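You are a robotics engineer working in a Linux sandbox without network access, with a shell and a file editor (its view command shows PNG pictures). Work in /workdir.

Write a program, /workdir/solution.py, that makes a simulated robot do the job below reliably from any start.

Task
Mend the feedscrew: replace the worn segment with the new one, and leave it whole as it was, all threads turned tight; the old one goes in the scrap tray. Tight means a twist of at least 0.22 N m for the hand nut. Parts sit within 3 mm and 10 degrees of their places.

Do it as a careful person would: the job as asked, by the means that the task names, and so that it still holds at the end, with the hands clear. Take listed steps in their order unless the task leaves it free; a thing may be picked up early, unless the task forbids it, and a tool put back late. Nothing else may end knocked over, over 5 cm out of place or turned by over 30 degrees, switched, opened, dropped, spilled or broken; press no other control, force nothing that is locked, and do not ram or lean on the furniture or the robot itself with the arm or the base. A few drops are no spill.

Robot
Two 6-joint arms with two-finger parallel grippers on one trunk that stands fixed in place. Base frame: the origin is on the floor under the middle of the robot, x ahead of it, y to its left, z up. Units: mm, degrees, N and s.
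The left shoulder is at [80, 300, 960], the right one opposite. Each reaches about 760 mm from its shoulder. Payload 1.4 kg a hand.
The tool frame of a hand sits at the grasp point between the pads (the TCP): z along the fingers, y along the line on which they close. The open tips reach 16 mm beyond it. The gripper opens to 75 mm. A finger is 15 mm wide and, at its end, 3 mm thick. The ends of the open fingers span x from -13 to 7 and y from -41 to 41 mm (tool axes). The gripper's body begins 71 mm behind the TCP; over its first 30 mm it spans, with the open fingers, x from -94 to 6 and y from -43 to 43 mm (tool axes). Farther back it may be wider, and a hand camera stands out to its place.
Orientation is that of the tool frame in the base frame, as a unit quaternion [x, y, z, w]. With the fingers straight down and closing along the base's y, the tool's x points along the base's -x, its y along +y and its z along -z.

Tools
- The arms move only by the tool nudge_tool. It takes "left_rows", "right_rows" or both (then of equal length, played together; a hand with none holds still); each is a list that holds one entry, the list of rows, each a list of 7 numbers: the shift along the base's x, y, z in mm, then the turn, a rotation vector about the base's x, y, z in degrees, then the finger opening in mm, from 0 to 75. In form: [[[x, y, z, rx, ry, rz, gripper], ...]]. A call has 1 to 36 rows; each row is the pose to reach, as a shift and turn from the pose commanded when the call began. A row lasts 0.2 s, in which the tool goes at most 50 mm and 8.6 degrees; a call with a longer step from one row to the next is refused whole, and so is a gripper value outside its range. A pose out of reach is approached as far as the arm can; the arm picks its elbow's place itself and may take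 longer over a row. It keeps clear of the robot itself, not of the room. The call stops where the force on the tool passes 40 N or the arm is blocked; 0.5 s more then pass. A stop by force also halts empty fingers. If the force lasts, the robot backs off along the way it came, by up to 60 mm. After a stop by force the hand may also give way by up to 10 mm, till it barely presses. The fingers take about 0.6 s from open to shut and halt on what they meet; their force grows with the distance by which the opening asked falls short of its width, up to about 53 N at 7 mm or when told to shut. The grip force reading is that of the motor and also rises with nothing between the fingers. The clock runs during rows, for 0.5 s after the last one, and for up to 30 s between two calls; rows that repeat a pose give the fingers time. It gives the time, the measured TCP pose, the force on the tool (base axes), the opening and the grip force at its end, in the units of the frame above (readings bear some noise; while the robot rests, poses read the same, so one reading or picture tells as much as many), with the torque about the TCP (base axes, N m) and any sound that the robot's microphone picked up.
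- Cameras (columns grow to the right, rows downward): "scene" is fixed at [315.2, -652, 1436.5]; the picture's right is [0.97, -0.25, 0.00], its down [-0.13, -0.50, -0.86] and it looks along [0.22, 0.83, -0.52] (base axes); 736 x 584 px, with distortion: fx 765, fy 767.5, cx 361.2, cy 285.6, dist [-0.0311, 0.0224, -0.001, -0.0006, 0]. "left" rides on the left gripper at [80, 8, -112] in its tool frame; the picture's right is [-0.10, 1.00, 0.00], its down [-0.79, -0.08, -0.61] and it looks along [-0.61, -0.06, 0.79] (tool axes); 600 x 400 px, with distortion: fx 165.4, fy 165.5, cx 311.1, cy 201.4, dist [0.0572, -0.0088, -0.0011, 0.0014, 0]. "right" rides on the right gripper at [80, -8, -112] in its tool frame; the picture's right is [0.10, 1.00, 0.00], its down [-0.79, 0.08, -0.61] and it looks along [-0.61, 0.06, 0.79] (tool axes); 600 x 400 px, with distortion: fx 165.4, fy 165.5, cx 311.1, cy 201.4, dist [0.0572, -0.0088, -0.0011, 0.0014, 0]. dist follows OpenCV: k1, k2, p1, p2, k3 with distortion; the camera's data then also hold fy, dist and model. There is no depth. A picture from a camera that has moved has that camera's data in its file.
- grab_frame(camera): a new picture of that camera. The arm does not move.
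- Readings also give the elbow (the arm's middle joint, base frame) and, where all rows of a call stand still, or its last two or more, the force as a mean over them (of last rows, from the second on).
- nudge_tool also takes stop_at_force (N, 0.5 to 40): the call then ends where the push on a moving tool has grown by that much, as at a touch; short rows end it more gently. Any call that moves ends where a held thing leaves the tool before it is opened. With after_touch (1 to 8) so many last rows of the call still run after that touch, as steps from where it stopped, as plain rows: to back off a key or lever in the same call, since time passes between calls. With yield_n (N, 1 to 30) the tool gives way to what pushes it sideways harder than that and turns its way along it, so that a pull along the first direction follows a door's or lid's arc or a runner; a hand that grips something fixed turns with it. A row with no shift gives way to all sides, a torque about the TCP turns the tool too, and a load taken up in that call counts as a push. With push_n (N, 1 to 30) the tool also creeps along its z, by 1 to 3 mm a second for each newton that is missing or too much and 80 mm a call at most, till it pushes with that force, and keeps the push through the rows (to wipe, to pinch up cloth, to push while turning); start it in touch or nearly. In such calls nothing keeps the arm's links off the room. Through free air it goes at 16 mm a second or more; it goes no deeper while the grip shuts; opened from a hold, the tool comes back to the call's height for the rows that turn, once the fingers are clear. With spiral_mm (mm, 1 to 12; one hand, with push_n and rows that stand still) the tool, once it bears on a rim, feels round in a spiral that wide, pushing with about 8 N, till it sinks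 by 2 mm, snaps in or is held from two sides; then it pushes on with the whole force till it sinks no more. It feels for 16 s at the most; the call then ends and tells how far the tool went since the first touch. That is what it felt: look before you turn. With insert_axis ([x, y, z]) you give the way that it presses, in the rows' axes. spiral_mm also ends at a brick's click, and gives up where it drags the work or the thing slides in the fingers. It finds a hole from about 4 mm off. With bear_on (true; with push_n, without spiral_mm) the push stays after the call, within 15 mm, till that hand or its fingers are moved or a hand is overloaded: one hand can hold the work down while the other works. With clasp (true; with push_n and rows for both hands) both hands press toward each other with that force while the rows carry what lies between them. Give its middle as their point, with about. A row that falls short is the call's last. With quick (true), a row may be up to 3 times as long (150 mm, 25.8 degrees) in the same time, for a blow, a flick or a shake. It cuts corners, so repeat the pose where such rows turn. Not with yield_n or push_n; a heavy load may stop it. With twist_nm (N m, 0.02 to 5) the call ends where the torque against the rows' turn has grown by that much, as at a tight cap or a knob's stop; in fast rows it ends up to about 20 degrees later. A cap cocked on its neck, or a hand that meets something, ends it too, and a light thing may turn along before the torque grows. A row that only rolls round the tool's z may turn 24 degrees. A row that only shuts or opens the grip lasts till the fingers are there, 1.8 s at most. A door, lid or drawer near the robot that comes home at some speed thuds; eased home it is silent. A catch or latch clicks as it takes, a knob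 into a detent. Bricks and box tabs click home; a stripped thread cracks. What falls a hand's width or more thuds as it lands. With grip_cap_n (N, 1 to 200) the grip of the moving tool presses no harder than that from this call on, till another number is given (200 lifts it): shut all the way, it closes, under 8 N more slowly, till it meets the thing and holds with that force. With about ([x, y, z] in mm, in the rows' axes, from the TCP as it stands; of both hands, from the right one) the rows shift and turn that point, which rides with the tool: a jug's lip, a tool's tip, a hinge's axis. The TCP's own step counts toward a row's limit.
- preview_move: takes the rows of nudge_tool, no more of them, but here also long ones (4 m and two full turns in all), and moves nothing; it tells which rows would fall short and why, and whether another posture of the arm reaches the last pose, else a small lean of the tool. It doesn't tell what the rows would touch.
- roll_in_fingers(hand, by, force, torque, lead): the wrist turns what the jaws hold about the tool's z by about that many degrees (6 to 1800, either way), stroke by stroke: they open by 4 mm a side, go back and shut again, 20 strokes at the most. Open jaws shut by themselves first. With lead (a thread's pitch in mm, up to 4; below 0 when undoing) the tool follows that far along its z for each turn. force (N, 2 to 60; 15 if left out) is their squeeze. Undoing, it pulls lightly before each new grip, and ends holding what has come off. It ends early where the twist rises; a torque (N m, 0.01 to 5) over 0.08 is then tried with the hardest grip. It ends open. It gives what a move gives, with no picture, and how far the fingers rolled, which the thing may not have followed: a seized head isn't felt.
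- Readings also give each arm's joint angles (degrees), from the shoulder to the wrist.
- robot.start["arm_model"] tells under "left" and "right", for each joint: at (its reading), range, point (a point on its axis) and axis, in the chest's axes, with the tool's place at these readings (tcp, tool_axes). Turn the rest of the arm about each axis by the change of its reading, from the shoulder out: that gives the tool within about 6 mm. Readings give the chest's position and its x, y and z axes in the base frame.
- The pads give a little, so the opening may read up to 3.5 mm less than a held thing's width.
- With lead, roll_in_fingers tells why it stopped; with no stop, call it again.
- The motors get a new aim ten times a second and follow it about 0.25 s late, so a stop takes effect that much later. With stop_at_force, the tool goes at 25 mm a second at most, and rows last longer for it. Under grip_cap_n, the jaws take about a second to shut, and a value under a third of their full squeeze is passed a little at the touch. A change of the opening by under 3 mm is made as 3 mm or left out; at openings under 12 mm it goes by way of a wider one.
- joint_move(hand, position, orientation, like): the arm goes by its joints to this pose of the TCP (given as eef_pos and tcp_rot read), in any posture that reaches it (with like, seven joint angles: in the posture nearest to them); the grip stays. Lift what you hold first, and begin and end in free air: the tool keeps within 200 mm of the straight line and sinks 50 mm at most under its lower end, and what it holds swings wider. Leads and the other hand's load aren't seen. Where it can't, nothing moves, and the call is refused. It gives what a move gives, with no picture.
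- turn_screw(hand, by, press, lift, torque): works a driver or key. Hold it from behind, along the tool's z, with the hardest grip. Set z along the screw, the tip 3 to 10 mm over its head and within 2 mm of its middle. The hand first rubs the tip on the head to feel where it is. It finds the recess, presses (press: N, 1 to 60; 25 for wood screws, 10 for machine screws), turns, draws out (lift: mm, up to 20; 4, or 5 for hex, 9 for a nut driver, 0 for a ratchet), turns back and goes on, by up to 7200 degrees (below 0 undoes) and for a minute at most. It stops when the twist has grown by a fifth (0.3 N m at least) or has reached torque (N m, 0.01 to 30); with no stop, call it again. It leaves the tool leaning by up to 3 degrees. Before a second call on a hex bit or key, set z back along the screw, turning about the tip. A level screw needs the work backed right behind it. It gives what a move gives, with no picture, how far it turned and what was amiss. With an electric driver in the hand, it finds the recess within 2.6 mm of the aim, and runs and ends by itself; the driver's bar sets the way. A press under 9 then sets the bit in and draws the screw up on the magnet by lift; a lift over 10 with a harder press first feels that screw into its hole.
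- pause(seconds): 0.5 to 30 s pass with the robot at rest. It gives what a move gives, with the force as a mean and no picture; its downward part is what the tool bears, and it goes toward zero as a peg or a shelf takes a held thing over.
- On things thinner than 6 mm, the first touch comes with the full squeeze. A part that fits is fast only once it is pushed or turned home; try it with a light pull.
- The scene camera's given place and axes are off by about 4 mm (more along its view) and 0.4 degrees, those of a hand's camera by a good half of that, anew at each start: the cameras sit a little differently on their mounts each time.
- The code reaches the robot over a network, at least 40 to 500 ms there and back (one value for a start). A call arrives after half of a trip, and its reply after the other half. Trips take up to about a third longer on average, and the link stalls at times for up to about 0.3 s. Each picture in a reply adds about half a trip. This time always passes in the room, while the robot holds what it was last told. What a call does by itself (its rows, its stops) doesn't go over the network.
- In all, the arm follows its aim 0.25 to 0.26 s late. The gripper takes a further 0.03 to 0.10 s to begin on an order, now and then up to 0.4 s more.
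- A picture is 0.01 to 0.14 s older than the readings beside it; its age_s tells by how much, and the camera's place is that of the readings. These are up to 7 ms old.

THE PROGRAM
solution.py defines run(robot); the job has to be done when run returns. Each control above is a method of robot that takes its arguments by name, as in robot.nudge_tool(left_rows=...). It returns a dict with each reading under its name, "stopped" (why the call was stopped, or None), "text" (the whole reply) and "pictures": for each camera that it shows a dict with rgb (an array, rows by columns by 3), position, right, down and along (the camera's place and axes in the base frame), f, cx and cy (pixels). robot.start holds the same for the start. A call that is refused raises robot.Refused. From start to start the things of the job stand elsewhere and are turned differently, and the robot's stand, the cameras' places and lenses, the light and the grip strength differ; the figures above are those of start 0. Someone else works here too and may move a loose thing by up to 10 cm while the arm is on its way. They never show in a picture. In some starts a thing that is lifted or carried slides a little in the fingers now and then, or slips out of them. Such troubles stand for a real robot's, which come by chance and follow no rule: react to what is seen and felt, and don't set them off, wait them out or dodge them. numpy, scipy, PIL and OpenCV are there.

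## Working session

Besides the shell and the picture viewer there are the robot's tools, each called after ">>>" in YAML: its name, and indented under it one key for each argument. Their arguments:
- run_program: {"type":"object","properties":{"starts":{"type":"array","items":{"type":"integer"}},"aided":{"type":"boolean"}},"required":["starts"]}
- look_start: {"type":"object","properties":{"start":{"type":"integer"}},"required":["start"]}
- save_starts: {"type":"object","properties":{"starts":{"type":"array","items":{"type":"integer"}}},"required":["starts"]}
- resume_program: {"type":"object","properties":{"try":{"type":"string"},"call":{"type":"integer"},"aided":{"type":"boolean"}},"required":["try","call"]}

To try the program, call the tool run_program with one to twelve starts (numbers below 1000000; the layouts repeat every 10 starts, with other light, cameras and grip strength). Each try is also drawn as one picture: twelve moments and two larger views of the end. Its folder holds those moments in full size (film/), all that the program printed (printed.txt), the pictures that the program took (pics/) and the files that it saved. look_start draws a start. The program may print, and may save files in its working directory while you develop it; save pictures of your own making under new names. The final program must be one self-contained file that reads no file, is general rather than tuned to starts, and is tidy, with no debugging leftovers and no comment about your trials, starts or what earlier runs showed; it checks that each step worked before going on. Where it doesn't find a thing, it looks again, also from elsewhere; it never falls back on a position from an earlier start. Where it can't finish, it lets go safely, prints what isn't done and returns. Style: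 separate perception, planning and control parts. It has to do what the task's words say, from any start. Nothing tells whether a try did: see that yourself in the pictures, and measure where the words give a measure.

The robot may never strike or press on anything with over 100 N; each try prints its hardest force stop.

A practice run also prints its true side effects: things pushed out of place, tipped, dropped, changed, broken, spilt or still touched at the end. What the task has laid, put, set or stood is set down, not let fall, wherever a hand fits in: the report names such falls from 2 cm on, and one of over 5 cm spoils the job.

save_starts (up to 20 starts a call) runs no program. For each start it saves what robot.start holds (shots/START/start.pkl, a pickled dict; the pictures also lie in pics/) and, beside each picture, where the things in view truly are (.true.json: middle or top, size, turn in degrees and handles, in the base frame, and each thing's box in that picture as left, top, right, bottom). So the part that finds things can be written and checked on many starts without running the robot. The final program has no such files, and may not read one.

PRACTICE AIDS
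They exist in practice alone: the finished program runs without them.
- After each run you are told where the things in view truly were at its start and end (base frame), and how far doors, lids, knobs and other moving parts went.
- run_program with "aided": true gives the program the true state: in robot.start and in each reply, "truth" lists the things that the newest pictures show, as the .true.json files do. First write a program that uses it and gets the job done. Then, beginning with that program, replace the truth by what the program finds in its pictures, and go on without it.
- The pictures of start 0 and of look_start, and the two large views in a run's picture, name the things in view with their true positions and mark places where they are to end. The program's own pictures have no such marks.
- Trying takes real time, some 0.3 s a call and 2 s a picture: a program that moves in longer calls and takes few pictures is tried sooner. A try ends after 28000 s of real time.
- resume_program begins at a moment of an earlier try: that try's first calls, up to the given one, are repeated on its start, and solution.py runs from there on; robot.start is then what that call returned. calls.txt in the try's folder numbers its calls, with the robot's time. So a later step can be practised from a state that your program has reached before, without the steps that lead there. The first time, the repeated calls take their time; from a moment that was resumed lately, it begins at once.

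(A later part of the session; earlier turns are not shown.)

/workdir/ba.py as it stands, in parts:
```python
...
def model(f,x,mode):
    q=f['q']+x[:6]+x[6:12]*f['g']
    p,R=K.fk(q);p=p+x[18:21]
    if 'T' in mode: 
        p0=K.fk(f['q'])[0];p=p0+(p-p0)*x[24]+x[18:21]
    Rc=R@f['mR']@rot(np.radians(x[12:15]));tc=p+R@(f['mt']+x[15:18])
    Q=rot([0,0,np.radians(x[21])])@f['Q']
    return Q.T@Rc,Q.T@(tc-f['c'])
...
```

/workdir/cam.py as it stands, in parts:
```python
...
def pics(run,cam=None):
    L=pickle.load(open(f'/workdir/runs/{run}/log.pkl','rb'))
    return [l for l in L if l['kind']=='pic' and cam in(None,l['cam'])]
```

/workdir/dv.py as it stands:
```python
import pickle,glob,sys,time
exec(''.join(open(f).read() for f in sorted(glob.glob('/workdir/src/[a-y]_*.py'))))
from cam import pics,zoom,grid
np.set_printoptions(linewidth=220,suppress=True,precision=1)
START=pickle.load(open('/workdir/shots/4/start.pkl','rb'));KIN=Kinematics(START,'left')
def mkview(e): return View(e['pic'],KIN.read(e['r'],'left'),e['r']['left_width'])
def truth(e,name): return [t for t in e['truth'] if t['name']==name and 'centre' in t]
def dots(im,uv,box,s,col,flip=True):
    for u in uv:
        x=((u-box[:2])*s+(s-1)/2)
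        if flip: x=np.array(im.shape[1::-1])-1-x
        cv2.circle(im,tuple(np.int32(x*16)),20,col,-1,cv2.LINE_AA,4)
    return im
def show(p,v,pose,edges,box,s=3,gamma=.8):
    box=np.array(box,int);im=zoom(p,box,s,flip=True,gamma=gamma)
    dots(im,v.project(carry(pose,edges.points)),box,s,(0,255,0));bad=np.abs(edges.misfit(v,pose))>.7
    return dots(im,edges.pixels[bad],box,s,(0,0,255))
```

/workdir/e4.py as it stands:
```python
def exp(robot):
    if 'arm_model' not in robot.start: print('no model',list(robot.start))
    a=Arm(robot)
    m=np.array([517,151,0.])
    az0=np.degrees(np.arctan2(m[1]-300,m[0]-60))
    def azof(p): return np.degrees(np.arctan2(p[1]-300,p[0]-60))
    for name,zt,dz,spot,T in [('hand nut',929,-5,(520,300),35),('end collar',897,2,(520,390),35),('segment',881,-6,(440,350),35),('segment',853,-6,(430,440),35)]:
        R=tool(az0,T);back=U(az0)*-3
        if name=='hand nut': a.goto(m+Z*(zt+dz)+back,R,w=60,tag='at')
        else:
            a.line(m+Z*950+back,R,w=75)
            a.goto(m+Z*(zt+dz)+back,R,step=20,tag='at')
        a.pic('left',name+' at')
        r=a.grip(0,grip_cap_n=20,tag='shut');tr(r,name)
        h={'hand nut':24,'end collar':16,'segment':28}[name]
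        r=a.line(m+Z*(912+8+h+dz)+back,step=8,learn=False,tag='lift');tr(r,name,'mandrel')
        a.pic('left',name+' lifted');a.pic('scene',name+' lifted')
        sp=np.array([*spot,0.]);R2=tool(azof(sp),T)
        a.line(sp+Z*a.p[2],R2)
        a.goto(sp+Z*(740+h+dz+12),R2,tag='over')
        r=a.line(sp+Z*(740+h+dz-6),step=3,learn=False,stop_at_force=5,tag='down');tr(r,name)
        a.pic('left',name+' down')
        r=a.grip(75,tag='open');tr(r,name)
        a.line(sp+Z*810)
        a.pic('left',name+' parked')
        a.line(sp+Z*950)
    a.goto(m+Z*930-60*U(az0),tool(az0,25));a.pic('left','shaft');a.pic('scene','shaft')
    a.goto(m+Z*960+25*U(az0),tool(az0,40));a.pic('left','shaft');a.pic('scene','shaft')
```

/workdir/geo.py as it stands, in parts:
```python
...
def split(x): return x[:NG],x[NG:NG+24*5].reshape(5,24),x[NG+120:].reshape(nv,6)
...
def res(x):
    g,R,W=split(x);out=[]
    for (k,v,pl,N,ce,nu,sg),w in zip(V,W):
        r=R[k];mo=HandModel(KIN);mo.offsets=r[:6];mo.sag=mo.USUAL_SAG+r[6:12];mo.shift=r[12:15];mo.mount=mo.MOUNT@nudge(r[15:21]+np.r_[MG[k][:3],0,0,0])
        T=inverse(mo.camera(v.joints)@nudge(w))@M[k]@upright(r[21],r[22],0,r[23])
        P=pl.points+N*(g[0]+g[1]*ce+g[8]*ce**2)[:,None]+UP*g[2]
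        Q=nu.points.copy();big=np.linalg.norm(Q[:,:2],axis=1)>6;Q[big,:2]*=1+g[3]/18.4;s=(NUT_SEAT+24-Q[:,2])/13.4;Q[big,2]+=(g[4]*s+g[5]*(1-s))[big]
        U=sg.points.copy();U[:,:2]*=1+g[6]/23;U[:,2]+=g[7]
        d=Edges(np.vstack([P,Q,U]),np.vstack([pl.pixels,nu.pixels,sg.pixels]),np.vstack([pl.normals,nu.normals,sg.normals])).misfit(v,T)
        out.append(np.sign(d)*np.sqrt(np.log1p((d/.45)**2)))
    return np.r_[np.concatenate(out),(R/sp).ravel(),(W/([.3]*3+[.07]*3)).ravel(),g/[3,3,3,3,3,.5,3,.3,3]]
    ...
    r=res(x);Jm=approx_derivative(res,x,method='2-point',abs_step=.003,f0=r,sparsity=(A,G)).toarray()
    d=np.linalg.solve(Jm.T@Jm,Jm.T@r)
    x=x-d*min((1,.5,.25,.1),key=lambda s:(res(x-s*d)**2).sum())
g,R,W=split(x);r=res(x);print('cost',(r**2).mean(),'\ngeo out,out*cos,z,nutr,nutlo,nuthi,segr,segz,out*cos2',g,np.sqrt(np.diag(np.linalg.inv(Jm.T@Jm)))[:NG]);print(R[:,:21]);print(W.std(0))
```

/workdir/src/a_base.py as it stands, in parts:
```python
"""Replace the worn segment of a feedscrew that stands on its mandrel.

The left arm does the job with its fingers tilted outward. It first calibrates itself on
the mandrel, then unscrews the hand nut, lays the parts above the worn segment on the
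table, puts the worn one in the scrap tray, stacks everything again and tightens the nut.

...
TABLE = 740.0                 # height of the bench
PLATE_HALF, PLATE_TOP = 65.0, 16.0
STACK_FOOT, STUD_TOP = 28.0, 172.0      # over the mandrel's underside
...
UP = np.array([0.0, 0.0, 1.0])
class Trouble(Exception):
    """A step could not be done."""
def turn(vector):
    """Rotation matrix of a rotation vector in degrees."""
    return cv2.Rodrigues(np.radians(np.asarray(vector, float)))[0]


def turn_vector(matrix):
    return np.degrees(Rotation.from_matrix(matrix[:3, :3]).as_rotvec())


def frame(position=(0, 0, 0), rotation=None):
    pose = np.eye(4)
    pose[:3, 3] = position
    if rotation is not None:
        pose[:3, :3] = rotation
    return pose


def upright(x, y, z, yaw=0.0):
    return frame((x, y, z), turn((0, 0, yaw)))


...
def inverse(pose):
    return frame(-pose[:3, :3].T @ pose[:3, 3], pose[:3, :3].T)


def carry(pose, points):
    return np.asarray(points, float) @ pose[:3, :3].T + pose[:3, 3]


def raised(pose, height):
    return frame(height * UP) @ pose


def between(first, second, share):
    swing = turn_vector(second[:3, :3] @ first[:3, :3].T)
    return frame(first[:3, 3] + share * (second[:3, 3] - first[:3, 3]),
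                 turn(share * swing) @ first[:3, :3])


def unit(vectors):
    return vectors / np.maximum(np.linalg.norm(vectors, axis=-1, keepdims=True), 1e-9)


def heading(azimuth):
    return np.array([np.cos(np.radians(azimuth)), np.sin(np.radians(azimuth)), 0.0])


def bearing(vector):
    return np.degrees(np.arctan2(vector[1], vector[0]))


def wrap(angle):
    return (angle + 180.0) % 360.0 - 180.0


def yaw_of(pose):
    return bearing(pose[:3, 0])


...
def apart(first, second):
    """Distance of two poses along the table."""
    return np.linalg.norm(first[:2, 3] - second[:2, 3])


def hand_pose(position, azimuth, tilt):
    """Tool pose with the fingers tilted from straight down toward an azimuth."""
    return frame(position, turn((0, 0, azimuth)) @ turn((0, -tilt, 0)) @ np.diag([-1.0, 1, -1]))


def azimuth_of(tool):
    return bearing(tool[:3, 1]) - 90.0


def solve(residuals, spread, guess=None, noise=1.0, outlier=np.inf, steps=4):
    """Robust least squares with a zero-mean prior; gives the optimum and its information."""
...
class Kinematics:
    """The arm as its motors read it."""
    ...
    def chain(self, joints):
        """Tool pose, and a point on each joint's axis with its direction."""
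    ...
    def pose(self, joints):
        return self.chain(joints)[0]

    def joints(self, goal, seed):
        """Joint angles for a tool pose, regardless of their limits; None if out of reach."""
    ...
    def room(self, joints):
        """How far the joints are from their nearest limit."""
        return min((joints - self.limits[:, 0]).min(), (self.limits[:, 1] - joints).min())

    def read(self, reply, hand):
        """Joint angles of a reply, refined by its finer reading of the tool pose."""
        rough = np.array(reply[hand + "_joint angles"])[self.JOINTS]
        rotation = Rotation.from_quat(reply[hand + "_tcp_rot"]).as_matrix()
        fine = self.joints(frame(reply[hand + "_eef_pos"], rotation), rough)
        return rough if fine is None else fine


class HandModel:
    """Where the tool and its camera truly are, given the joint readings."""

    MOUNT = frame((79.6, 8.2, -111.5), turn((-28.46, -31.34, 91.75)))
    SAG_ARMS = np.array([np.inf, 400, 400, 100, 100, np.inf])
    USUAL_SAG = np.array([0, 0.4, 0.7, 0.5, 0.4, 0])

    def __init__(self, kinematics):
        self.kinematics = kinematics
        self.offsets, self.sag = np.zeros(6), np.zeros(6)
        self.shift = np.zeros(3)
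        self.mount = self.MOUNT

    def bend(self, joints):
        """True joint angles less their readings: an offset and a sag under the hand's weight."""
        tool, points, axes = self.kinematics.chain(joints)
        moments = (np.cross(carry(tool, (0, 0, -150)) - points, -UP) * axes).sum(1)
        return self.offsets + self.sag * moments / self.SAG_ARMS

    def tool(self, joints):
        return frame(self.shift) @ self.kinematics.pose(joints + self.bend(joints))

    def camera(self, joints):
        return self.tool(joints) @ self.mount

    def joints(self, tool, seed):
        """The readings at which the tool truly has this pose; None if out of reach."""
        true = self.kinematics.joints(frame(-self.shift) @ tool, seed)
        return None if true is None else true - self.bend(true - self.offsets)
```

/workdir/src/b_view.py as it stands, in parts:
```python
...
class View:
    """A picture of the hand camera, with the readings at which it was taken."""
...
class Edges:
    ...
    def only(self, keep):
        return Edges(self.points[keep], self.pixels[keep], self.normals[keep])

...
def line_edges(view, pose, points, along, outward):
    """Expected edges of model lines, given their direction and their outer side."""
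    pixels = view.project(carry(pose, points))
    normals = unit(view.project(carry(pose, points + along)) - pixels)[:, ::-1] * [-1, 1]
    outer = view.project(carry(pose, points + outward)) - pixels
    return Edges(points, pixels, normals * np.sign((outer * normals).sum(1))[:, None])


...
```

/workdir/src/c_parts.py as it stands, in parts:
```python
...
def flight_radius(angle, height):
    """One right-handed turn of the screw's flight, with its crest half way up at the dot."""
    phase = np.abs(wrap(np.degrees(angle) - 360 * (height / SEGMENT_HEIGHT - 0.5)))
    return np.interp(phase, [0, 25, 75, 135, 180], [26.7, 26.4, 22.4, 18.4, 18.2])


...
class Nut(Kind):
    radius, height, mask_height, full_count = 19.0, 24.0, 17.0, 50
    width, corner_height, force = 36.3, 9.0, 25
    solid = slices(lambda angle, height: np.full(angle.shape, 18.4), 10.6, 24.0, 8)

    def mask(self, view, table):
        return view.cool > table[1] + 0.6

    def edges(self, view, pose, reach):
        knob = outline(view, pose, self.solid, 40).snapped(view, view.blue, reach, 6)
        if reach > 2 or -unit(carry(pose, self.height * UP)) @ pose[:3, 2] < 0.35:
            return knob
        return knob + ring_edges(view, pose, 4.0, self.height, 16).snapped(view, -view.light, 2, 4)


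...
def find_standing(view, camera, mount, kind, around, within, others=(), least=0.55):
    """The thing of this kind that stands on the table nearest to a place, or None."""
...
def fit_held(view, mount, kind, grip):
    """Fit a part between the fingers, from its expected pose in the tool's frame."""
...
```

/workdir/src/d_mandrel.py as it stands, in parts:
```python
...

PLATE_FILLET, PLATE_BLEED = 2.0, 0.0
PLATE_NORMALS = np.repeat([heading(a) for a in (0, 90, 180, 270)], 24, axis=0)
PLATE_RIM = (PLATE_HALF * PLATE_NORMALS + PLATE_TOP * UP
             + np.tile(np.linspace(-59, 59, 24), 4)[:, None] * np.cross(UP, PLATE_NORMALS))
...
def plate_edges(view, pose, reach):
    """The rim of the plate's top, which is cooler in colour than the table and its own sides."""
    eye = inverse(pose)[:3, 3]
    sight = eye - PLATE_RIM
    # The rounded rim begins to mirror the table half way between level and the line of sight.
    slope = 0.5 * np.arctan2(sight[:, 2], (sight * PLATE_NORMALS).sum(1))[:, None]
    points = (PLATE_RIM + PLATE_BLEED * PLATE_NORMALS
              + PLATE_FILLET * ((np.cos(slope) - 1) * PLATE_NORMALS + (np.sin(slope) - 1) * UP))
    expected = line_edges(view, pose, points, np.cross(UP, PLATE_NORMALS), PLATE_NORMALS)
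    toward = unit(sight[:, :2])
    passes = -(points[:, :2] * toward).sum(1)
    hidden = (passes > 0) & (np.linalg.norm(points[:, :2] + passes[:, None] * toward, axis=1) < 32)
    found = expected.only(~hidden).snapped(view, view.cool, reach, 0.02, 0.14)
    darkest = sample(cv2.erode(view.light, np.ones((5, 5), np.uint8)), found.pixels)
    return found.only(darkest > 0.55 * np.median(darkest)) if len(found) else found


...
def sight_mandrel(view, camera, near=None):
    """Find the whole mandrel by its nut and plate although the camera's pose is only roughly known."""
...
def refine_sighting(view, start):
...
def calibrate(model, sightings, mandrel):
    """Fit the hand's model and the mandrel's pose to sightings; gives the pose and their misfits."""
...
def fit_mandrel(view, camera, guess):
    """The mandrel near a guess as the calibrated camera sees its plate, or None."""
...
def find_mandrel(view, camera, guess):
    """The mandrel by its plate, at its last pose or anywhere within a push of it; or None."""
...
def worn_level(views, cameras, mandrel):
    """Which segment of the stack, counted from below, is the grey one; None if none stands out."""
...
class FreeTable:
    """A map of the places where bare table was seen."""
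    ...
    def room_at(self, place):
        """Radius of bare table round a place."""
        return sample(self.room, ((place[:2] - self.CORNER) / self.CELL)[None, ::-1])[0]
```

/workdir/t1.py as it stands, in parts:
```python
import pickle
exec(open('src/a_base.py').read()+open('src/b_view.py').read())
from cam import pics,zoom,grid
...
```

```bash
cd /workdir && python - <<'E'
s=open('geo.py').read()
s=s.replace("out.append(np.sign(d)*np.sqrt(np.log1p((d/.45)**2)))","out.append(d/.45)")
s=s.replace("""    d=np.linalg.solve(Jm.T@Jm,Jm.T@r)
    x=x-d*min((1,.5,.25,.1),key=lambda s:(res(x-s*d)**2).sum())""","""    w=np.ones(m);w[:i]=1/np.sqrt(1+(r[:i]/max(1,8-2*it))**2);Jm*=w[:,None]
    x=x-np.linalg.solve(Jm.T@Jm,Jm.T@(r*w))""")
s=s.replace("(r**2).mean()","np.median(abs(r[:i]))*.45").replace("print(R[:,:21])","print(R[:,[0,1,2,3,4,5,7,8,9,10,12,13,14,15,16,17,18,19,20,21,22,23]])")
open('geo.py','w').write(s)
E
time python geo.py | tail -8
```

```text
cost 0.1886931764636256 
geo out,out*cos,z,nutr,nutlo,nuthi,segr,segz,out*cos2 [-0.01  0.02  0.74  0.09 -0.45 -0.6   0.21 -0.36 -0.19] [0.06 0.33 0.3  0.03 0.07 0.06 0.03 0.1  0.16]
[[ -0.17  -0.41   0.06  -3.62   0.37  -0.62  -0.22  -0.68  -0.04  -0.13 -17.43  -3.01   2.54   0.03  -0.02  -0.41  -0.09   0.01   0.    -0.    -0.    -0.05]
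 [ -0.52  -0.41  -0.08   1.42  -3.31  -0.63  -0.12  -0.41   0.08   0.24   5.72   6.55  -0.39  -0.61   0.41   0.32   0.36   0.     0.2    0.     0.    -0.12]
 [  0.15  -0.62  -0.39   3.78   1.5    1.46  -0.23   0.81   0.38   0.1   16.41  -2.89  -3.31  -0.97   0.1    0.41   0.08   0.21   0.44   0.    -0.     0.04]
 [ -0.07  -0.62   0.45   0.41  -0.49   1.64  -0.22  -0.12  -0.02   0.07   4.21   1.14   1.73   0.05   0.01   0.14   0.05   0.25   0.17   0.     0.    -0.02]
 [ -0.53  -1.27   0.14   1.04  -0.16  -3.23   0.12   0.3    0.3    0.17   4.6   -5.68  -1.03   0.22   0.24  -0.25  -0.11   0.19   0.11   0.    -0.    -0.14]]
[0.35 0.2  0.24 0.05 0.07 0.04]
real	0m31.419s
user	0m23.227s
sys	0m0.523s
```

```bash
cd /workdir && python - <<'E'
import re
def sub(f,a,b):
    s=open(f).read();assert a in s,(f,a);open(f,'w').write(s.replace(a,b))
sub('src/a_base.py','PLATE_HALF, PLATE_TOP = 65.0, 16.0','PLATE_HALF, PLATE_TOP = 65.0, 16.8')
sub('src/a_base.py','[0, 0.4, 0.7, 0.5, 0.4, 0]','[0, 0.25, 0.6, 0.6, 0.5, 0]')
sub('src/d_mandrel.py','PLATE_FILLET, PLATE_BLEED = 2.0, 0.0\n','')
s=open('src/d_mandrel.py').read()
i=s.index('    eye = inverse(pose)[:3, 3]');j=s.index('    found = expected.only(~hidden)')
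s=s[:i]+'''    expected = line_edges(view, pose, PLATE_RIM, np.cross(UP, PLATE_NORMALS), PLATE_NORMALS)
    toward = unit(inverse(pose)[:2, 3] - PLATE_RIM[:, :2])
    passes = -(PLATE_RIM[:, :2] * toward).sum(1)
    hidden = (passes > 0) & (np.linalg.norm(PLATE_RIM[:, :2] + passes[:, None] * toward, axis=1) < 32)
'''+s[j:]
open('src/d_mandrel.py','w').write(s)
sub('src/c_parts.py','np.full(angle.shape, 18.4), 10.6, 24.0, 8','np.full(angle.shape, 18.5), 10.2, 23.5, 8')
sub('src/c_parts.py','[26.7, 26.4, 22.4, 18.4, 18.2]','[26.9, 26.6, 22.6, 18.6, 18.4]')
E
cat > sub.py <<'E'
def sub(f,a,b):
    f='/workdir/src/'+f;s=open(f).read();assert s.count(a)==1,(f,s.count(a),a);open(f,'w').write(s.replace(a,b))
def span(f,a,z,b):
    f='/workdir/src/'+f;s=open(f).read();i=s.index(a);j=s.index(z,i+1) if z else len(s);open(f,'w').write(s[:i]+b+s[j:])
E
cat > t2.py <<'E'
from dv import *
MO={}
for run in ['002_start4']+[f'008_start{k}' for k in(20,21,22,23,25,26,29)]:
    P=pics(run,'left');model=HandModel(KIN);S=[];t0=time.time();out='';pose=None
    for e in P:
        v=mkview(e);s=None
        if pose is not None: s=refine_sighting(v,inverse(model.camera(v.joints))@pose)
        g=sight_mandrel(v,HandModel(KIN).camera(v.joints));s=s or g
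        out+=(f' {s.count}' if s else ' -')+('' if g else '!')
        if s:
            S.append(s);pose,err=calibrate(model,S,pose if pose is not None else model.camera(v.joints)@inverse(s.camera))
    m=truth(P[2],'mandrel')[0];MO[run]=model,pose
    print(run[-2:],out,pose[:2,3]-m['centre'][:2],round(wrap(yaw_of(pose)+90-m['yaw']),1),err)
    d=[]
    for s in S:
        c=model.camera(s.view.joints);f=fit_mandrel(s.view,c,pose)
        if f is not None: d.append(carry(f,[0,0,172])-carry(c@inverse(s.camera),[0,0,172]))
    print('    ',model.offsets,model.shift,model.mount[:3,3]-model.MOUNT[:3,3],'plate-only',np.mean(d,0),np.std(d,0),len(d))
pickle.dump({k:(vars(m),p) for k,(m,p) in MO.items()},open('models.pkl','wb'))
E
python t2.py
```

```text
t4  124 -! -! -! -! -! -! -! 112 112 -! -! 125 [ 1.1 -1.4] -0.6 [0.9 1.2 0.5 1.4]
     [-0.  -0.  -0.  -1.1  0.   0.6] [-2.8  0.3  5.1] [-0.1 -2.2  0.4] plate-only [-0.2  0.2  0.4] [0.4 0.3 0.2] 4
20  123 109 -! 123 -! 120 -! -! -! -! -! -! 125 115 103 113 [-2.2 -0.6] 0.0 [1.1 1.6 1.8 2.3 1.7 1.4 0.9 2.2]
     [ 0.  -1.3  1.4  1.9  0.3 -2.1] [14.5 -2.4 -0.6] [ 5.7  1.1 -4.3] plate-only [-0.2 -0.1 -0.1] [1.  0.5 0.6] 8
21  123 129 129 121 115 128 115 107! -! 109 -! 107 -! -! -! 72! [ 0.7 -0.2] -0.4 [2.1 2.8 1.1 0.6 1.  1.1 1.4 0.8 1.2 1.3 4. ]
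     [ 0.  -0.7  0.  -3.5  0.2 -0.7] [-15.6  -1.3   1.4] [-0.7 -0.8 -1. ] plate-only [-0.4 -0.1 -0. ] [0.9 0.7 0.7] 11
22  125 122 130 131 107 133 108 117 -! 111 -! 107 96 106 97 119 [-1.7 -1. ] -0.9 [1.4 3.4 1.5 0.9 0.9 1.3 0.9 1.  1.3 0.9 1.1 1.7 1.6 2.4]
     [-0.  -0.9  0.6  1.3 -3.4 -0.9] [ 6.   8.6 -0.7] [ 1.1 -2.9 -1.4] plate-only [-0.2 -0.3  0.1] [0.6 0.6 0.3] 14
23  -! 128 125 128 106 129 111 104! -! 112 -! 107! 96 118 -! 108 [-0.9  1. ] -0.1 [1.8 1.6 1.6 1.4 2.  1.2 1.3 1.9 1.3 2.  4.2 4.3]
     [ 0.  -0.9 -0.   3.9  1.4  1. ] [16.  -3.  -4.2] [ 0.5 -3.2 -0.4] plate-only [-0.1 -0.   0.1] [0.4 0.6 0.4] 12
25  -! 109 100 113 -! 111 -! 95! -! -! -! -! 114 -! -! -! [-0.9 -1.1] -0.2 [1.4 0.4 0.5 0.8 1.2 1.3]
     [-0.  -0.1 -0.6  0.   0.6  2.6] [-2.9  0.3 -2. ] [-2.8 -0.7  4.5] plate-only [-0.   0.  -0.1] [0.2 0.4 0.2] 6
26  136 129 134 128 112 125 112 110! -! 110! -! 113 91 -! 91! 70! [-0.6  0.4] -0.1 [1.4 2.2 1.1 0.6 1.  0.6 0.9 0.8 1.1 1.2 1.7 2.7 2.7]
     [-0.  -0.6  0.3  0.6 -0.6  1.6] [3.6 2.8 0.6] [ 1.3  2.2 -2.6] plate-only [-0.2  0.1 -0.1] [0.6 0.6 0.3] 13
29  -! 131 129 99 115 116 115 110 -! 106! -! 117 129 107 -! 113 [-1.6  1.1] -0.6 [1.4 1.4 1.1 1.7 0.5 1.1 1.6 1.3 2.7 1.  3.2 4.1]
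     [ 0.  -1.6  1.   0.7 -0.1 -3.1] [ 7.6 -2.  -0.4] [ 2.5  0.  -3.8] plate-only [ 0.1 -0.3 -0.2] [0.8 0.7 0.5] 12
```

```bash
cd /workdir
cat > t3.py <<'E'
from dv import *
np.set_printoptions(precision=2)
for run in ['008_start21','008_start22','008_start23','008_start26','005_start4']:
    L=[l for l in pickle.load(open(f'runs/{run}/log.pkl','rb')) if l['kind']=='move']
    C=None;qp=None;D=[]
    for l in L:
        r=l['r'];q=KIN.read(r,'left')
        if qp is not None and np.abs(q-qp).max()<.1: continue
        if C is None:
            if r['right_eef_pos'][2]<1000 and run[:3]=='008': continue
            C=KIN.pose(q);qp=q;continue
        row=np.array(l['rows'][-1]);prev=np.array(l['rows'][max(0,len(l['rows'])-3)]) 
        mk=lambda row:frame(C[:3,3]+row[:3],turn(row[3:6])@C[:3,:3])
        qc=KIN.joints(mk(row),q);qb=KIN.joints(mk(prev),q);C=mk(row)
        if qc is None or qb is None: break
        D.append(np.r_[qc-q,np.sign(qc-qb)*(np.abs(qc-qb)>.5),q]);qp=q
    D=np.array(D);o=''
    for j in range(6):
        a=D[D[:,6+j]>0,j];b=D[D[:,6+j]<0,j]
        if len(a) and len(b): o+=f' {(np.median(a)-np.median(b))/2:.2f}~{np.std(np.r_[a-np.median(a),b-np.median(b)]):.2f}'
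    print(run,len(D),o)
    if run=='008_start22': print(D[:,[1,7,13,2,8,14,3,9,15]])
E
python t3.py
```

```text
008_start21 18  0.22~0.09 0.74~0.15 0.55~0.30 0.57~0.19 0.65~0.13 0.36~0.13
008_start22 17  -0.31~0.76 0.54~0.93 0.80~1.11 0.87~0.55 0.43~0.59 0.32~0.46
[[  2.2    1.     5.1   -2.3   -1.    80.12   1.16   0.    87.18]
 [  4.56   1.    18.41  -5.89  -1.    63.7    2.17   0.    87.51]
 [  1.46  -1.    -6.58  -1.26   1.   115.34  -0.42  -1.    49.59]
 [  2.87   1.     5.92  -3.81  -1.   107.39   1.83   1.    54.33]
 [  1.37  -1.    -9.7   -1.67   1.   128.5    0.37  -1.    28.07]
 [  1.27   1.     8.07  -1.83  -1.   104.82   0.46   1.    56.25]
 [  1.27  -1.    -9.62  -1.77   1.   128.5    0.09  -1.    28.35]
 [  1.41   1.    -3.18  -0.82   1.   140.15  -0.72  -1.    13.31]
 [  2.49   1.    -9.44  -1.46   1.   164.48  -0.03  -1.   -23.2 ]
 [  3.05   1.    -5.08  -3.74  -1.   142.22   2.13   1.    11.54]
 [  2.58   1.     0.05  -3.04  -1.   139.9    1.61   1.    15.59]
 [  1.49  -1.   -18.9   -1.43   1.   148.54  -0.48  -1.     4.21]
 [  3.03   1.     2.28  -4.05  -1.   108.69   2.38   1.    38.98]
 [  1.7   -1.   -15.35  -1.55   1.   123.41   0.95   1.    42.48]
 [  1.53   1.    15.43  -1.92  -1.   106.18   1.81   1.    35.93]
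 [ -0.23  -1.     8.44  -0.91   1.   130.32   0.56  -1.    11.51]
 [  0.57   1.     5.69  -0.47  -1.   116.02   0.96   1.    44.87]]
008_start23 18  0.25~0.14 0.85~0.24 0.57~0.33 0.61~0.25 0.50~0.19 0.48~0.16
008_start26 17  0.25~0.18 0.76~0.28 0.65~0.42 0.54~0.24 0.44~0.22 0.44~0.22
005_start4 58  0.25~0.13 0.93~2.96 -0.56~2.50 0.86~3.40
```

```bash
cd /workdir && cat > src/e_plan.py <<'E'


# ======================================================================================
# Planning
# ======================================================================================

FINGER_CORNER = np.array([7.0, 0.0, 16.0])      # lowest point of the tilted fingers (tool frame)
USUAL_TILT = 35.0
HOVER = 65.0                                    # height over a grasp from which the table is viewed
ENTRY = STUD_TOP + 8.0                          # height at which a part passes over the stud


@dataclass(eq=False)
class Thing:
    """A part of the job and what is known of it."""

    name: str
    kind: Kind
    pose: np.ndarray
    where: str              # "stack", "table", "hand", "tray" or "lost"
    seat: float = 0.0       # height of its place over the mandrel's underside

    def tilt(self):
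        """Tilt of the fingers at which the gripper's body clears the stud with the part seated."""
        under_stud = max(STUD_TOP - self.seat - self.kind.corner_height, 77.0)
        return float(np.clip(np.degrees(np.arccos(77.0 / under_stud)), USUAL_TILT, 57.0))


def grasp_pose(kind, pose, azimuth, tilt):
    """Tool pose at which the pads cover the sides of an upright part."""
    tool = hand_pose((0, 0, 0), azimuth, tilt)
    corner = pose[:3, 3] + kind.corner_height * UP - 0.5 * heading(azimuth)
    return frame(corner - tool[:3, :3] @ FINGER_CORNER) @ tool


def stand_off(mandrel, azimuth, tilt, back=85.0, height=None):
    """Tool pose from which the camera sees the plate and the stack."""
    height = 190 - 3.5 * (tilt - USUAL_TILT) if height is None else height
    return hand_pose(np.r_[mandrel[:2, 3], TABLE + height] - back * heading(azimuth), azimuth, tilt)


def tilt_of(tool):
    return np.degrees(np.arctan2(tool[:3, 2] @ heading(azimuth_of(tool)), -tool[2, 2]))


class Planner:
    """Chooses poses and ways that the arm reaches and that keep clear of the things."""

    MARGIN = 3.5            # degrees left to each joint's limit
    BODY = np.array([[x, y, -90, 22] for x in (-75, -45, -15) for y in (-25, 25)]
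                    + [[-43, 0, -130, 42], [-43, 0, -180, 42], [90, 8, -125, 17], [60, 5, -125, 10],
                       [30, 0, -125, 15]], float)
    FINGER = np.array([[3, 2, 12, 4], [-5, 4, -8, 11], [-12, 9, -35, 19], [2, 18, -62, 12]], float)

    def __init__(self, model):
        self.model = model
        self.base = model.kinematics.points[0]
        self.free_table = FreeTable()
        self.mandrel = None
        self.things = []

    def outward(self, pose):
        """Azimuth from the arm's base to a pose."""
        return bearing(pose[:3, 3] - self.base)

    def reach(self, tool, seed=None):
        """Joint readings for a tool pose, or None if it is not well within reach."""
        if seed is None:
            seed = np.array([-self.outward(tool), 15, 110, 35, 90, 0])
        joints = self.model.joints(tool, seed)
        return joints if joints is not None and self.model.kinematics.room(joints) >= self.MARGIN else None

    def posts(self, but=(), stack=True):
        """The things as upright cylinders: x, y, radius and top."""
        posts = [(*thing.pose[:2, 3], thing.kind.radius, TABLE + thing.kind.height)
                 for thing in self.things if thing.where == "table" and thing not in but]
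        if self.mandrel is not None:
            corners = carry(self.mandrel, [(x, y, 0) for x in (-33, 33) for y in (-33, 33)])
            posts += [(*corner[:2], 46, TABLE + PLATE_TOP) for corner in corners]
            if stack:
                posts.append((*self.mandrel[:2, 3], SEGMENT.radius + 1, TABLE + STUD_TOP + 18))
        return np.array(posts, float).reshape(-1, 4)

    def balls(self, joints, opening, load=None):
        """The forearm, the hand and its load as balls: x, y, z and radius."""
        tool = self.model.tool(joints)
        axes = self.model.kinematics.chain(joints)[1]
        balls = [self.BODY] + [(self.FINGER + [0, opening / 2, 0, 0]) * [1, side, 1, 1] for side in (-1, 1)]
        if load is not None:
            kind, grip = load
            rim = [(kind.radius - 6) * heading(a) + 6 * UP for a in range(0, 360, 45)]
            balls.append(np.c_[carry(grip, rim), np.full(len(rim), 6.0)])
        balls = np.vstack(balls)
        arm = np.c_[[axes[4], axes[3], (axes[3] + axes[2]) / 2], [48, 48, 45]]
        return np.vstack([np.c_[carry(tool, balls[:, :3]), balls[:, 3]], arm])

    @staticmethod
    def gap(balls, posts):
        """Least distance between balls and cylinders."""
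        aside = np.linalg.norm(balls[:, None, :2] - posts[:, :2], axis=2) - posts[:, 2]
        above = balls[:, None, 2] - posts[:, 3]
        outside = np.hypot(np.maximum(aside, 0), np.maximum(above, 0))
        return (outside - balls[:, 3:]).min(initial=np.inf)

    def clear(self, tools, posts, opening=OPEN, load=None, least=10.0):
        """Whether all these tool poses are within reach and clear of the cylinders."""
        joints = None
        for tool in tools:
            joints = self.reach(tool, joints)
            if joints is None:
                return False
            balls = self.balls(joints, opening, load)
            if self.gap(balls, posts) < least or (balls[:len(self.BODY)] @ [0, 0, 1, -1]).min() < TABLE + 5:
                return False
        return True

    def route(self, start, goal, opening, load):
        """Joint waypoints from start to goal that keep clear of the table and the things."""
        posts = np.vstack([self.posts(), [0, 0, 1e4, TABLE]])

        def gap(joints):
            return self.gap(self.balls(joints, opening, load), posts)

        def lifted(joints, height, back):
            tool = self.model.tool(joints)
            shift = max(height - tool[2, 3], 0) * UP - back * heading(self.outward(tool))
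            return self.reach(frame(shift) @ tool, joints)

        wanted, best = min(25.0, gap(start) - 1, gap(goal) - 1), (-np.inf, [goal])
        detours = [(0, 0, 0)] + [(TABLE + h, a, b) for h in (110, 160, 225, 260)
                                 for a, b in ((0, 0), (50, 0), (0, 50), (50, 50))]
        for height, first_back, last_back in detours:
            way = [start, lifted(start, height, first_back), lifted(goal, height, last_back), goal]
            if any(joints is None for joints in way):
                continue
            least = min(gap(joints) for a, b in zip(way, way[1:])
                        for joints in np.linspace(a, b, 2 + int(np.abs(b - a).max() / 2.5)))
            if least >= wanted:
                return way[1:]
            best = max(best, (least, way[1:]), key=lambda option: option[0])
        if best[0] < min(wanted, 5.0):
            raise Trouble("no clear way for the arm")
        return best[1]

    def azimuths(self, pose, most=60):
        """Hand azimuths at a place, the easiest first."""
        return [self.outward(pose) + d for d in sorted(range(-most, most + 1, 5), key=abs)]

    def fits_mandrel(self, thing, grip, yaw):
        """Whether a part held so can be put on or taken off the mandrel at this yaw."""
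        tools = [upright(*self.mandrel[:2, 3], TABLE + height, yaw) @ inverse(grip)
                 for height in (ENTRY + 10, thing.seat)]
        azimuth = azimuth_of(tools[0])
        return (abs(wrap(azimuth - self.outward(self.mandrel))) <= 50
                and self.clear(tools + [stand_off(self.mandrel, azimuth, tilt_of(tools[0]))],
                               self.posts(stack=False)))

    def stack_grasp(self, thing):
        """Azimuth and tilt at which to take a part off the mandrel."""
        seated = self.mandrel @ frame(thing.seat * UP)
        for tilt, azimuth in itertools.product(thing.tilt() + np.array([0, 5, 10]), self.azimuths(seated, 45)):
            grip = inverse(grasp_pose(thing.kind, seated, azimuth, tilt)) @ seated
            if self.fits_mandrel(thing, grip, yaw_of(seated)):
                return azimuth, tilt
        raise Trouble(f"the {thing.name} is out of reach on the mandrel")

    def can_grasp(self, thing, pose, azimuth, tilt):
        tool = grasp_pose(thing.kind, pose, azimuth, tilt)
        return self.clear([raised(tool, HOVER), tool], self.posts(but=[thing]))

    def mounting_grasp(self, thing, pose):
        """Azimuth and tilt of a grasp on the table that also puts the part on the mandrel; or None."""
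        outward = self.outward(self.mandrel)
        swing = wrap(yaw_of(self.mandrel) - yaw_of(pose))

        def awkwardness(azimuth):
            at_mandrel = wrap(azimuth + swing - outward) if thing.kind.keyed else 0
            return wrap(azimuth - self.outward(pose)) ** 2 + 2 * at_mandrel ** 2

        for tilt in thing.tilt() + np.array([0, 5]):
            for azimuth in sorted(self.azimuths(pose), key=awkwardness):
                grip = inverse(grasp_pose(thing.kind, pose, azimuth, tilt)) @ pose
                yaw = yaw_of(pose) + (swing if thing.kind.keyed else outward - azimuth)
                if self.fits_mandrel(thing, grip, yaw) and self.can_grasp(thing, pose, azimuth, tilt):
                    return azimuth, tilt
        return None

    def table_grasp(self, thing, ahead=0.0):
        """Azimuth and tilt of any grasp on the table, as near as may be to outward plus an angle."""
        options = itertools.product(self.azimuths(thing.pose, 70), (30, 20, 40, 10, 48))
        wanted = self.outward(thing.pose) + ahead
        for azimuth, tilt in sorted(options, key=lambda o: abs(o[0] - wanted) + 1.5 * abs(o[1] - 30)):
            if self.can_grasp(thing, thing.pose, azimuth, tilt):
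                return azimuth, tilt
        raise Trouble(f"the {thing.name} is out of reach on the table")

    def free_spots(self, thing):
        """Bare places on the table, clear of the other things, the handiest first."""
        posts = self.posts(but=[thing])
        spots = []
        for radius, azimuth in itertools.product(range(280, 561, 20), range(-60, 46, 3)):
            spot = frame(np.r_[self.base[:2], TABLE] + radius * heading(azimuth))
            bare = self.free_table.room_at(spot[:3, 3]) - thing.kind.radius
            spare = (np.linalg.norm(posts[:, :2] - spot[:2, 3], axis=1) - posts[:, 2]).min() - thing.kind.radius
            if bare > 18 and spare > 25:
                cost = (apart(spot, self.mandrel) + 0.7 * abs(radius - 430)
                        + 5 * max(45 - bare, 0) + 5 * max(50 - spare, 0))
                spots.append((cost, spot))
        return [spot for _, spot in sorted(spots, key=lambda option: option[0])]

    def can_lay(self, thing, grip, pose):
        tool = pose @ inverse(grip)
        return self.clear([raised(tool, HOVER), tool], self.posts(but=[thing]), least=14)

    def parking(self, thing, grip, keep_open):
        """A pose on the table for a held part that leaves the given tool poses free."""
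        lanes = [self.balls(joints, OPEN) for joints in map(self.reach, keep_open) if joints is not None]
        for spot in self.free_spots(thing):
            post = np.array([[*spot[:2, 3], thing.kind.radius, TABLE + thing.kind.height]])
            if any(self.gap(lane, post) < 25 for lane in lanes):
                continue
            for azimuth in self.azimuths(spot, 30)[::3]:
                pose = spot @ upright(0, 0, 0, azimuth - azimuth_of(inverse(grip)))
                if self.can_lay(thing, grip, pose):
                    return pose
        raise Trouble(f"no free place on the table for the {thing.name}")

    def swing_to_mount(self, thing, spot):
        """The turn after which a part at this spot would face the hand as it must on the mandrel."""
        if not thing.kind.keyed:
            return 0.0
        return wrap(yaw_of(self.mandrel) - self.outward(self.mandrel) + self.outward(spot) - yaw_of(thing.pose))

    def staging(self, thing, grip, held_azimuth):
        """A pose on the table for a held part from which it is nearer to being mounted."""
        best = None
        for spot in self.free_spots(thing)[:120:3]:
            swing = self.swing_to_mount(thing, spot)
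            if self.mounting_grasp(thing, spot @ upright(0, 0, 0, yaw_of(thing.pose) + swing)) is None:
                continue
            for azimuth in sorted(self.azimuths(spot), key=lambda a: abs(wrap(a - held_azimuth - swing))):
                pose = spot @ upright(0, 0, 0, azimuth - azimuth_of(inverse(grip)))
                left = abs(wrap(azimuth - held_azimuth - swing)) if thing.kind.keyed else 0
                if self.can_lay(thing, grip, pose):
                    if left < 45:
                        return pose
                    best = min(best or (left, pose), (left, pose), key=lambda option: option[0])
                    break
        if best is None:
            raise Trouble(f"no free place on the table to turn the {thing.name}")
        return best[1]

    def into_tray(self, thing, grip, tray):
        """Tool pose at which a held part stands in the tray, as near its middle as the arm reaches."""
        posts = self.posts(but=[tray])
        toward = unit(np.r_[self.base[:2] - tray.pose[:2, 3], 0])
        for steeper, nearer, azimuth in itertools.product((0, 5, 10, 16), (0, 8, 16), self.azimuths(tray.pose, 40)):
            spot = np.r_[tray.pose[:2, 3], TABLE + TRAY_FLOOR] + nearer * toward
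            spot[2] += thing.kind.radius * np.sin(np.radians(steeper)) + 0.6 * max(steeper - 5, 0)
            tipped = frame(spot, turn(steeper * np.cross(heading(azimuth), UP)))
            tool = tipped @ upright(0, 0, 0, azimuth - azimuth_of(inverse(grip))) @ inverse(grip)
            if self.clear([raised(tool, 40), tool], posts):
                return tool
        raise Trouble("the scrap tray is out of reach")

    def stroke(self, nut_pose, tilt):
        """The least and the greatest azimuth through which the hand can turn the nut."""
        outward, ends = self.outward(nut_pose), []
        for side in (-1, 1):
            angle = 0
            while angle < 60 and self.clear(
                    [grasp_pose(NUT, raised(nut_pose, height), outward + side * (angle + 5), tilt)
                     for height in (0, NUT_TRAVEL + 8)], self.posts(stack=False)):
                angle += 5
            ends.append(outward + side * angle)
        return ends
E
cat > src/f_arm.py <<'E'


# ======================================================================================
# Control
# ======================================================================================

class Dropped(Trouble):
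    """The fingers no longer hold their part."""


def paced(rows):
    """Shares of a way that takes this many rows at full speed, easing in and out."""
    count = int(np.ceil(rows + min(2.0, 4 * rows))) or 1
    speeds = np.minimum(1, np.minimum(np.arange(1, count + 1) / 2, np.arange(count, 0, -1) / 3))
    return np.cumsum(speeds) / speeds.sum()


class Arm:
    """Moves one soft arm by true tool poses, leading each joint by its friction."""

    STIFFNESS = np.array([80.0, 80, 80, 10, 10, 10])        # N m per radian
    ROW_MM, ROW_DEGREES, MOST_ROWS = 48.0, 8.4, 36

    def __init__(self, robot, hand):
        self.robot, self.hand = robot, hand
        self.kinematics = Kinematics(robot.start, hand)
        self.model = HandModel(self.kinematics)
        self.slack = np.array([0.26, 0.76, 0.58, 0.58, 0.42, 0.36])     # how far friction lets a joint trail
        self.bias, self.sense = np.zeros(6), np.zeros(6)
        self.take(robot.start)
        self.commanded = self.kinematics.pose(self.joints)
        self.opening = min(self.width, OPEN)

    def take(self, reply):
        self.reply = reply
        self.joints = self.kinematics.read(reply, self.hand)
        self.width = reply[self.hand + "_width"]

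    @property
    def tool(self):
        return self.model.tool(self.joints)

    @property
    def camera(self):
        return self.model.camera(self.joints)

    def view(self):
        reply = self.robot.grab_frame(camera=self.hand)
        return View(reply["pictures"][self.hand], self.joints, self.width)

    def send(self, aims, **options):
        """Play commanded poses as rows; False if the robot cut them short."""
        fine = [self.commanded]
        for aim in aims:
            last = fine[-1]
            count = max(np.linalg.norm(aim[:3, 3] - last[:3, 3]) / self.ROW_MM,
                        np.linalg.norm(turn_vector(aim @ inverse(last))) / self.ROW_DEGREES)
            fine += [between(last, aim, share) for share in np.linspace(0, 1, int(count) + 2)[1:]]
        for first in range(1, len(fine), self.MOST_ROWS):
            part = fine[first:first + self.MOST_ROWS]
            rows = [[*map(float, aim[:3, 3] - self.commanded[:3, 3]),
                     *map(float, turn_vector(aim @ inverse(self.commanded))), float(self.opening)]
                    for aim in part]
            self.take(self.robot.nudge_tool(**{self.hand + "_rows": [rows]}, **options))
            self.commanded = part[-1]
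            if self.reply["stopped"] or "out of reach" in self.reply["text"]:
                self.commanded = self.kinematics.pose(self.joints + self.bias + self.sense * self.slack)
                return False
        return True

    def deflection(self, joints, force):
        """How far the joints must be commanded ahead for the tool to press with a force."""
        tool, points, axes = self.kinematics.chain(joints)
        return np.degrees(np.cross(axes, tool[:3, 3] - points) @ force / 1000 / self.STIFFNESS)

    def follow(self, path, free=True, push=0.0, **options):
        """Follow joint readings. In free air, learn from where it ends; else press down by push."""
        before, old_sense = self.joints, self.sense
        farthest, aims = before, []
        for joints in path:
            step = joints - farthest
            self.sense = np.where(np.abs(step) > 0.06, np.sign(step), self.sense)
            farthest = np.where(step * self.sense > 0, joints, farthest)
            lead = self.bias + self.sense * self.slack + self.deflection(joints, -push * UP)
            aims.append(self.kinematics.pose(joints + lead))
        done = self.send(aims + aims[-1:], **options)
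        if done and free:
            short = farthest - self.joints
            if np.abs(short).max() > 2.0:
                self.commanded = self.kinematics.pose(self.joints + self.bias + self.sense * self.slack)
            else:
                self.bias += 0.7 * short * (self.sense != 0)
                reversed_ = self.sense * old_sense < 0
                self.slack = np.clip(self.slack + 0.15 * self.sense * short * reversed_, 0.15, 1.2)
        return done

    def trace(self, tools, **options):
        """Follow true tool poses."""
        path = [self.joints]
        for tool in tools:
            joints = self.model.joints(tool, path[-1])
            if joints is None or self.kinematics.room(joints) < min(1.0, self.kinematics.room(self.joints)):
                raise Trouble("a pose is out of reach")
            path.append(joints)
        return self.follow(path[1:], **options)

    def line(self, goal, speed=30.0, **options):
        """Go straight to a tool pose, at so many mm a row."""
        start = self.tool
        rows = max(np.linalg.norm(goal[:3, 3] - start[:3, 3]) / speed,
                   np.linalg.norm(turn_vector(goal @ inverse(start))) / 6.5)
        return self.trace([between(start, goal, share) for share in paced(rows)], **options)

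    def settle(self, goal, within=0.8, speed=30.0):
        """Go straight to a tool pose through free air and correct until it is there."""
        for _ in range(4):
            self.line(goal, speed)
            if np.linalg.norm(self.tool[:3, 3] - goal[:3, 3]) <= within:
                return
        if np.linalg.norm(self.tool[:3, 3] - goal[:3, 3]) > within + 3:
            raise Trouble("the hand does not get to its place")

    def travel(self, waypoints):
        """Go through joint waypoints in free air."""
        path, last = [], self.joints
        for joints in waypoints:
            poses = [self.kinematics.pose(j) for j in np.linspace(last, joints, 5)]
            rows = sum(max(np.linalg.norm(b[:3, 3] - a[:3, 3]) / 42,
                           np.linalg.norm(turn_vector(b @ inverse(a))) / 7.2) for a, b in zip(poses, poses[1:]))
            if rows > 0.01:
                path += [last + share * (joints - last) for share in paced(rows)]
            last = joints
        return self.follow(path) if path else True

    def fingers(self, opening, force=None):
        """Open or shut the fingers where the hand stands."""
        self.opening = opening
        self.send([self.commanded] * 2, **({} if force is None else {"grip_cap_n": force}))
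E
cat > src/g_job.py <<'E'


# ======================================================================================
# The job
# ======================================================================================

OVERVIEWS = [((330, 250, 1030), -10, 22), ((320, 110, 1030), -36, 22), ((300, 400, 1030), 20, 22)]
# Views of the mandrel for the calibration: azimuth from outward, tilt, distance back, height.
CALIBRATION_VIEWS = [(0, 27, 80, 220), (-50, 30, 80, 205), (-30, 45, 90, 145), (0, 35, 85, 190),
                     (0, 35, 170, 130), (30, 45, 90, 145), (50, 30, 80, 205)]


class Job:
    def __init__(self, robot):
        self.robot = robot
        self.arm = Arm(robot, "left")
        self.plan = Planner(self.arm.model)
        self.held = self.grip = self.seen_grip = None
        self.to_do = ["undo the nut", "take out the worn segment", "put it in the scrap tray",
                      "stack the parts again", "tighten the nut"]

    # ---- moving about -----------------------------------------------------------------

    def go(self, tool):
        """Take the hand through free air to a pose."""
        goal = self.plan.reach(tool)
        if goal is None:
            raise Trouble("a pose is out of reach")
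        for _ in range(3):
            load = None if self.held is None else (self.held.kind, self.grip)
            self.arm.travel(self.plan.route(self.arm.joints, goal, self.arm.width, load))
            self.check_grip()
            if np.linalg.norm(self.arm.tool[:3, 3] - tool[:3, 3]) < 10:
                return
        raise Trouble("the hand does not get to its place")

    def check_grip(self):
        if self.held is not None and self.arm.width < 0.6 * self.held.kind.width:
            thing, self.held = self.held, None
            thing.where, thing.pose = "lost", upright(*self.arm.tool[:2, 3], TABLE)
            raise Dropped(f"the {thing.name} slipped out of the fingers")

    def clear_other_arm(self):
        other = Arm(self.robot, "right")
        if other.tool[2, 3] < 1000:
            other.line(frame((-25, 0, 80)) @ other.tool)
            other.line(frame((260, -360, 1030), other.tool[:3, :3]))

    # ---- looking ----------------------------------------------------------------------

    def survey(self):
        """Find the mandrel, calibrate the hand on it and find the other things."""
        arm, plan = self.arm, self.plan
        arm.opening = OPEN
        arm.line(frame((-25, 0, 0)) @ raised(arm.tool, max(965 - arm.tool[2, 3], 0)))
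        views, sightings = [], []

        def sight():
            view, sighting = arm.view(), None
            views.append(view)
            if plan.mandrel is not None:
                sighting = refine_sighting(view, inverse(arm.camera) @ plan.mandrel)
            sighting = sighting or sight_mandrel(view, arm.camera)
            if sighting is not None:
                sightings.append(sighting)
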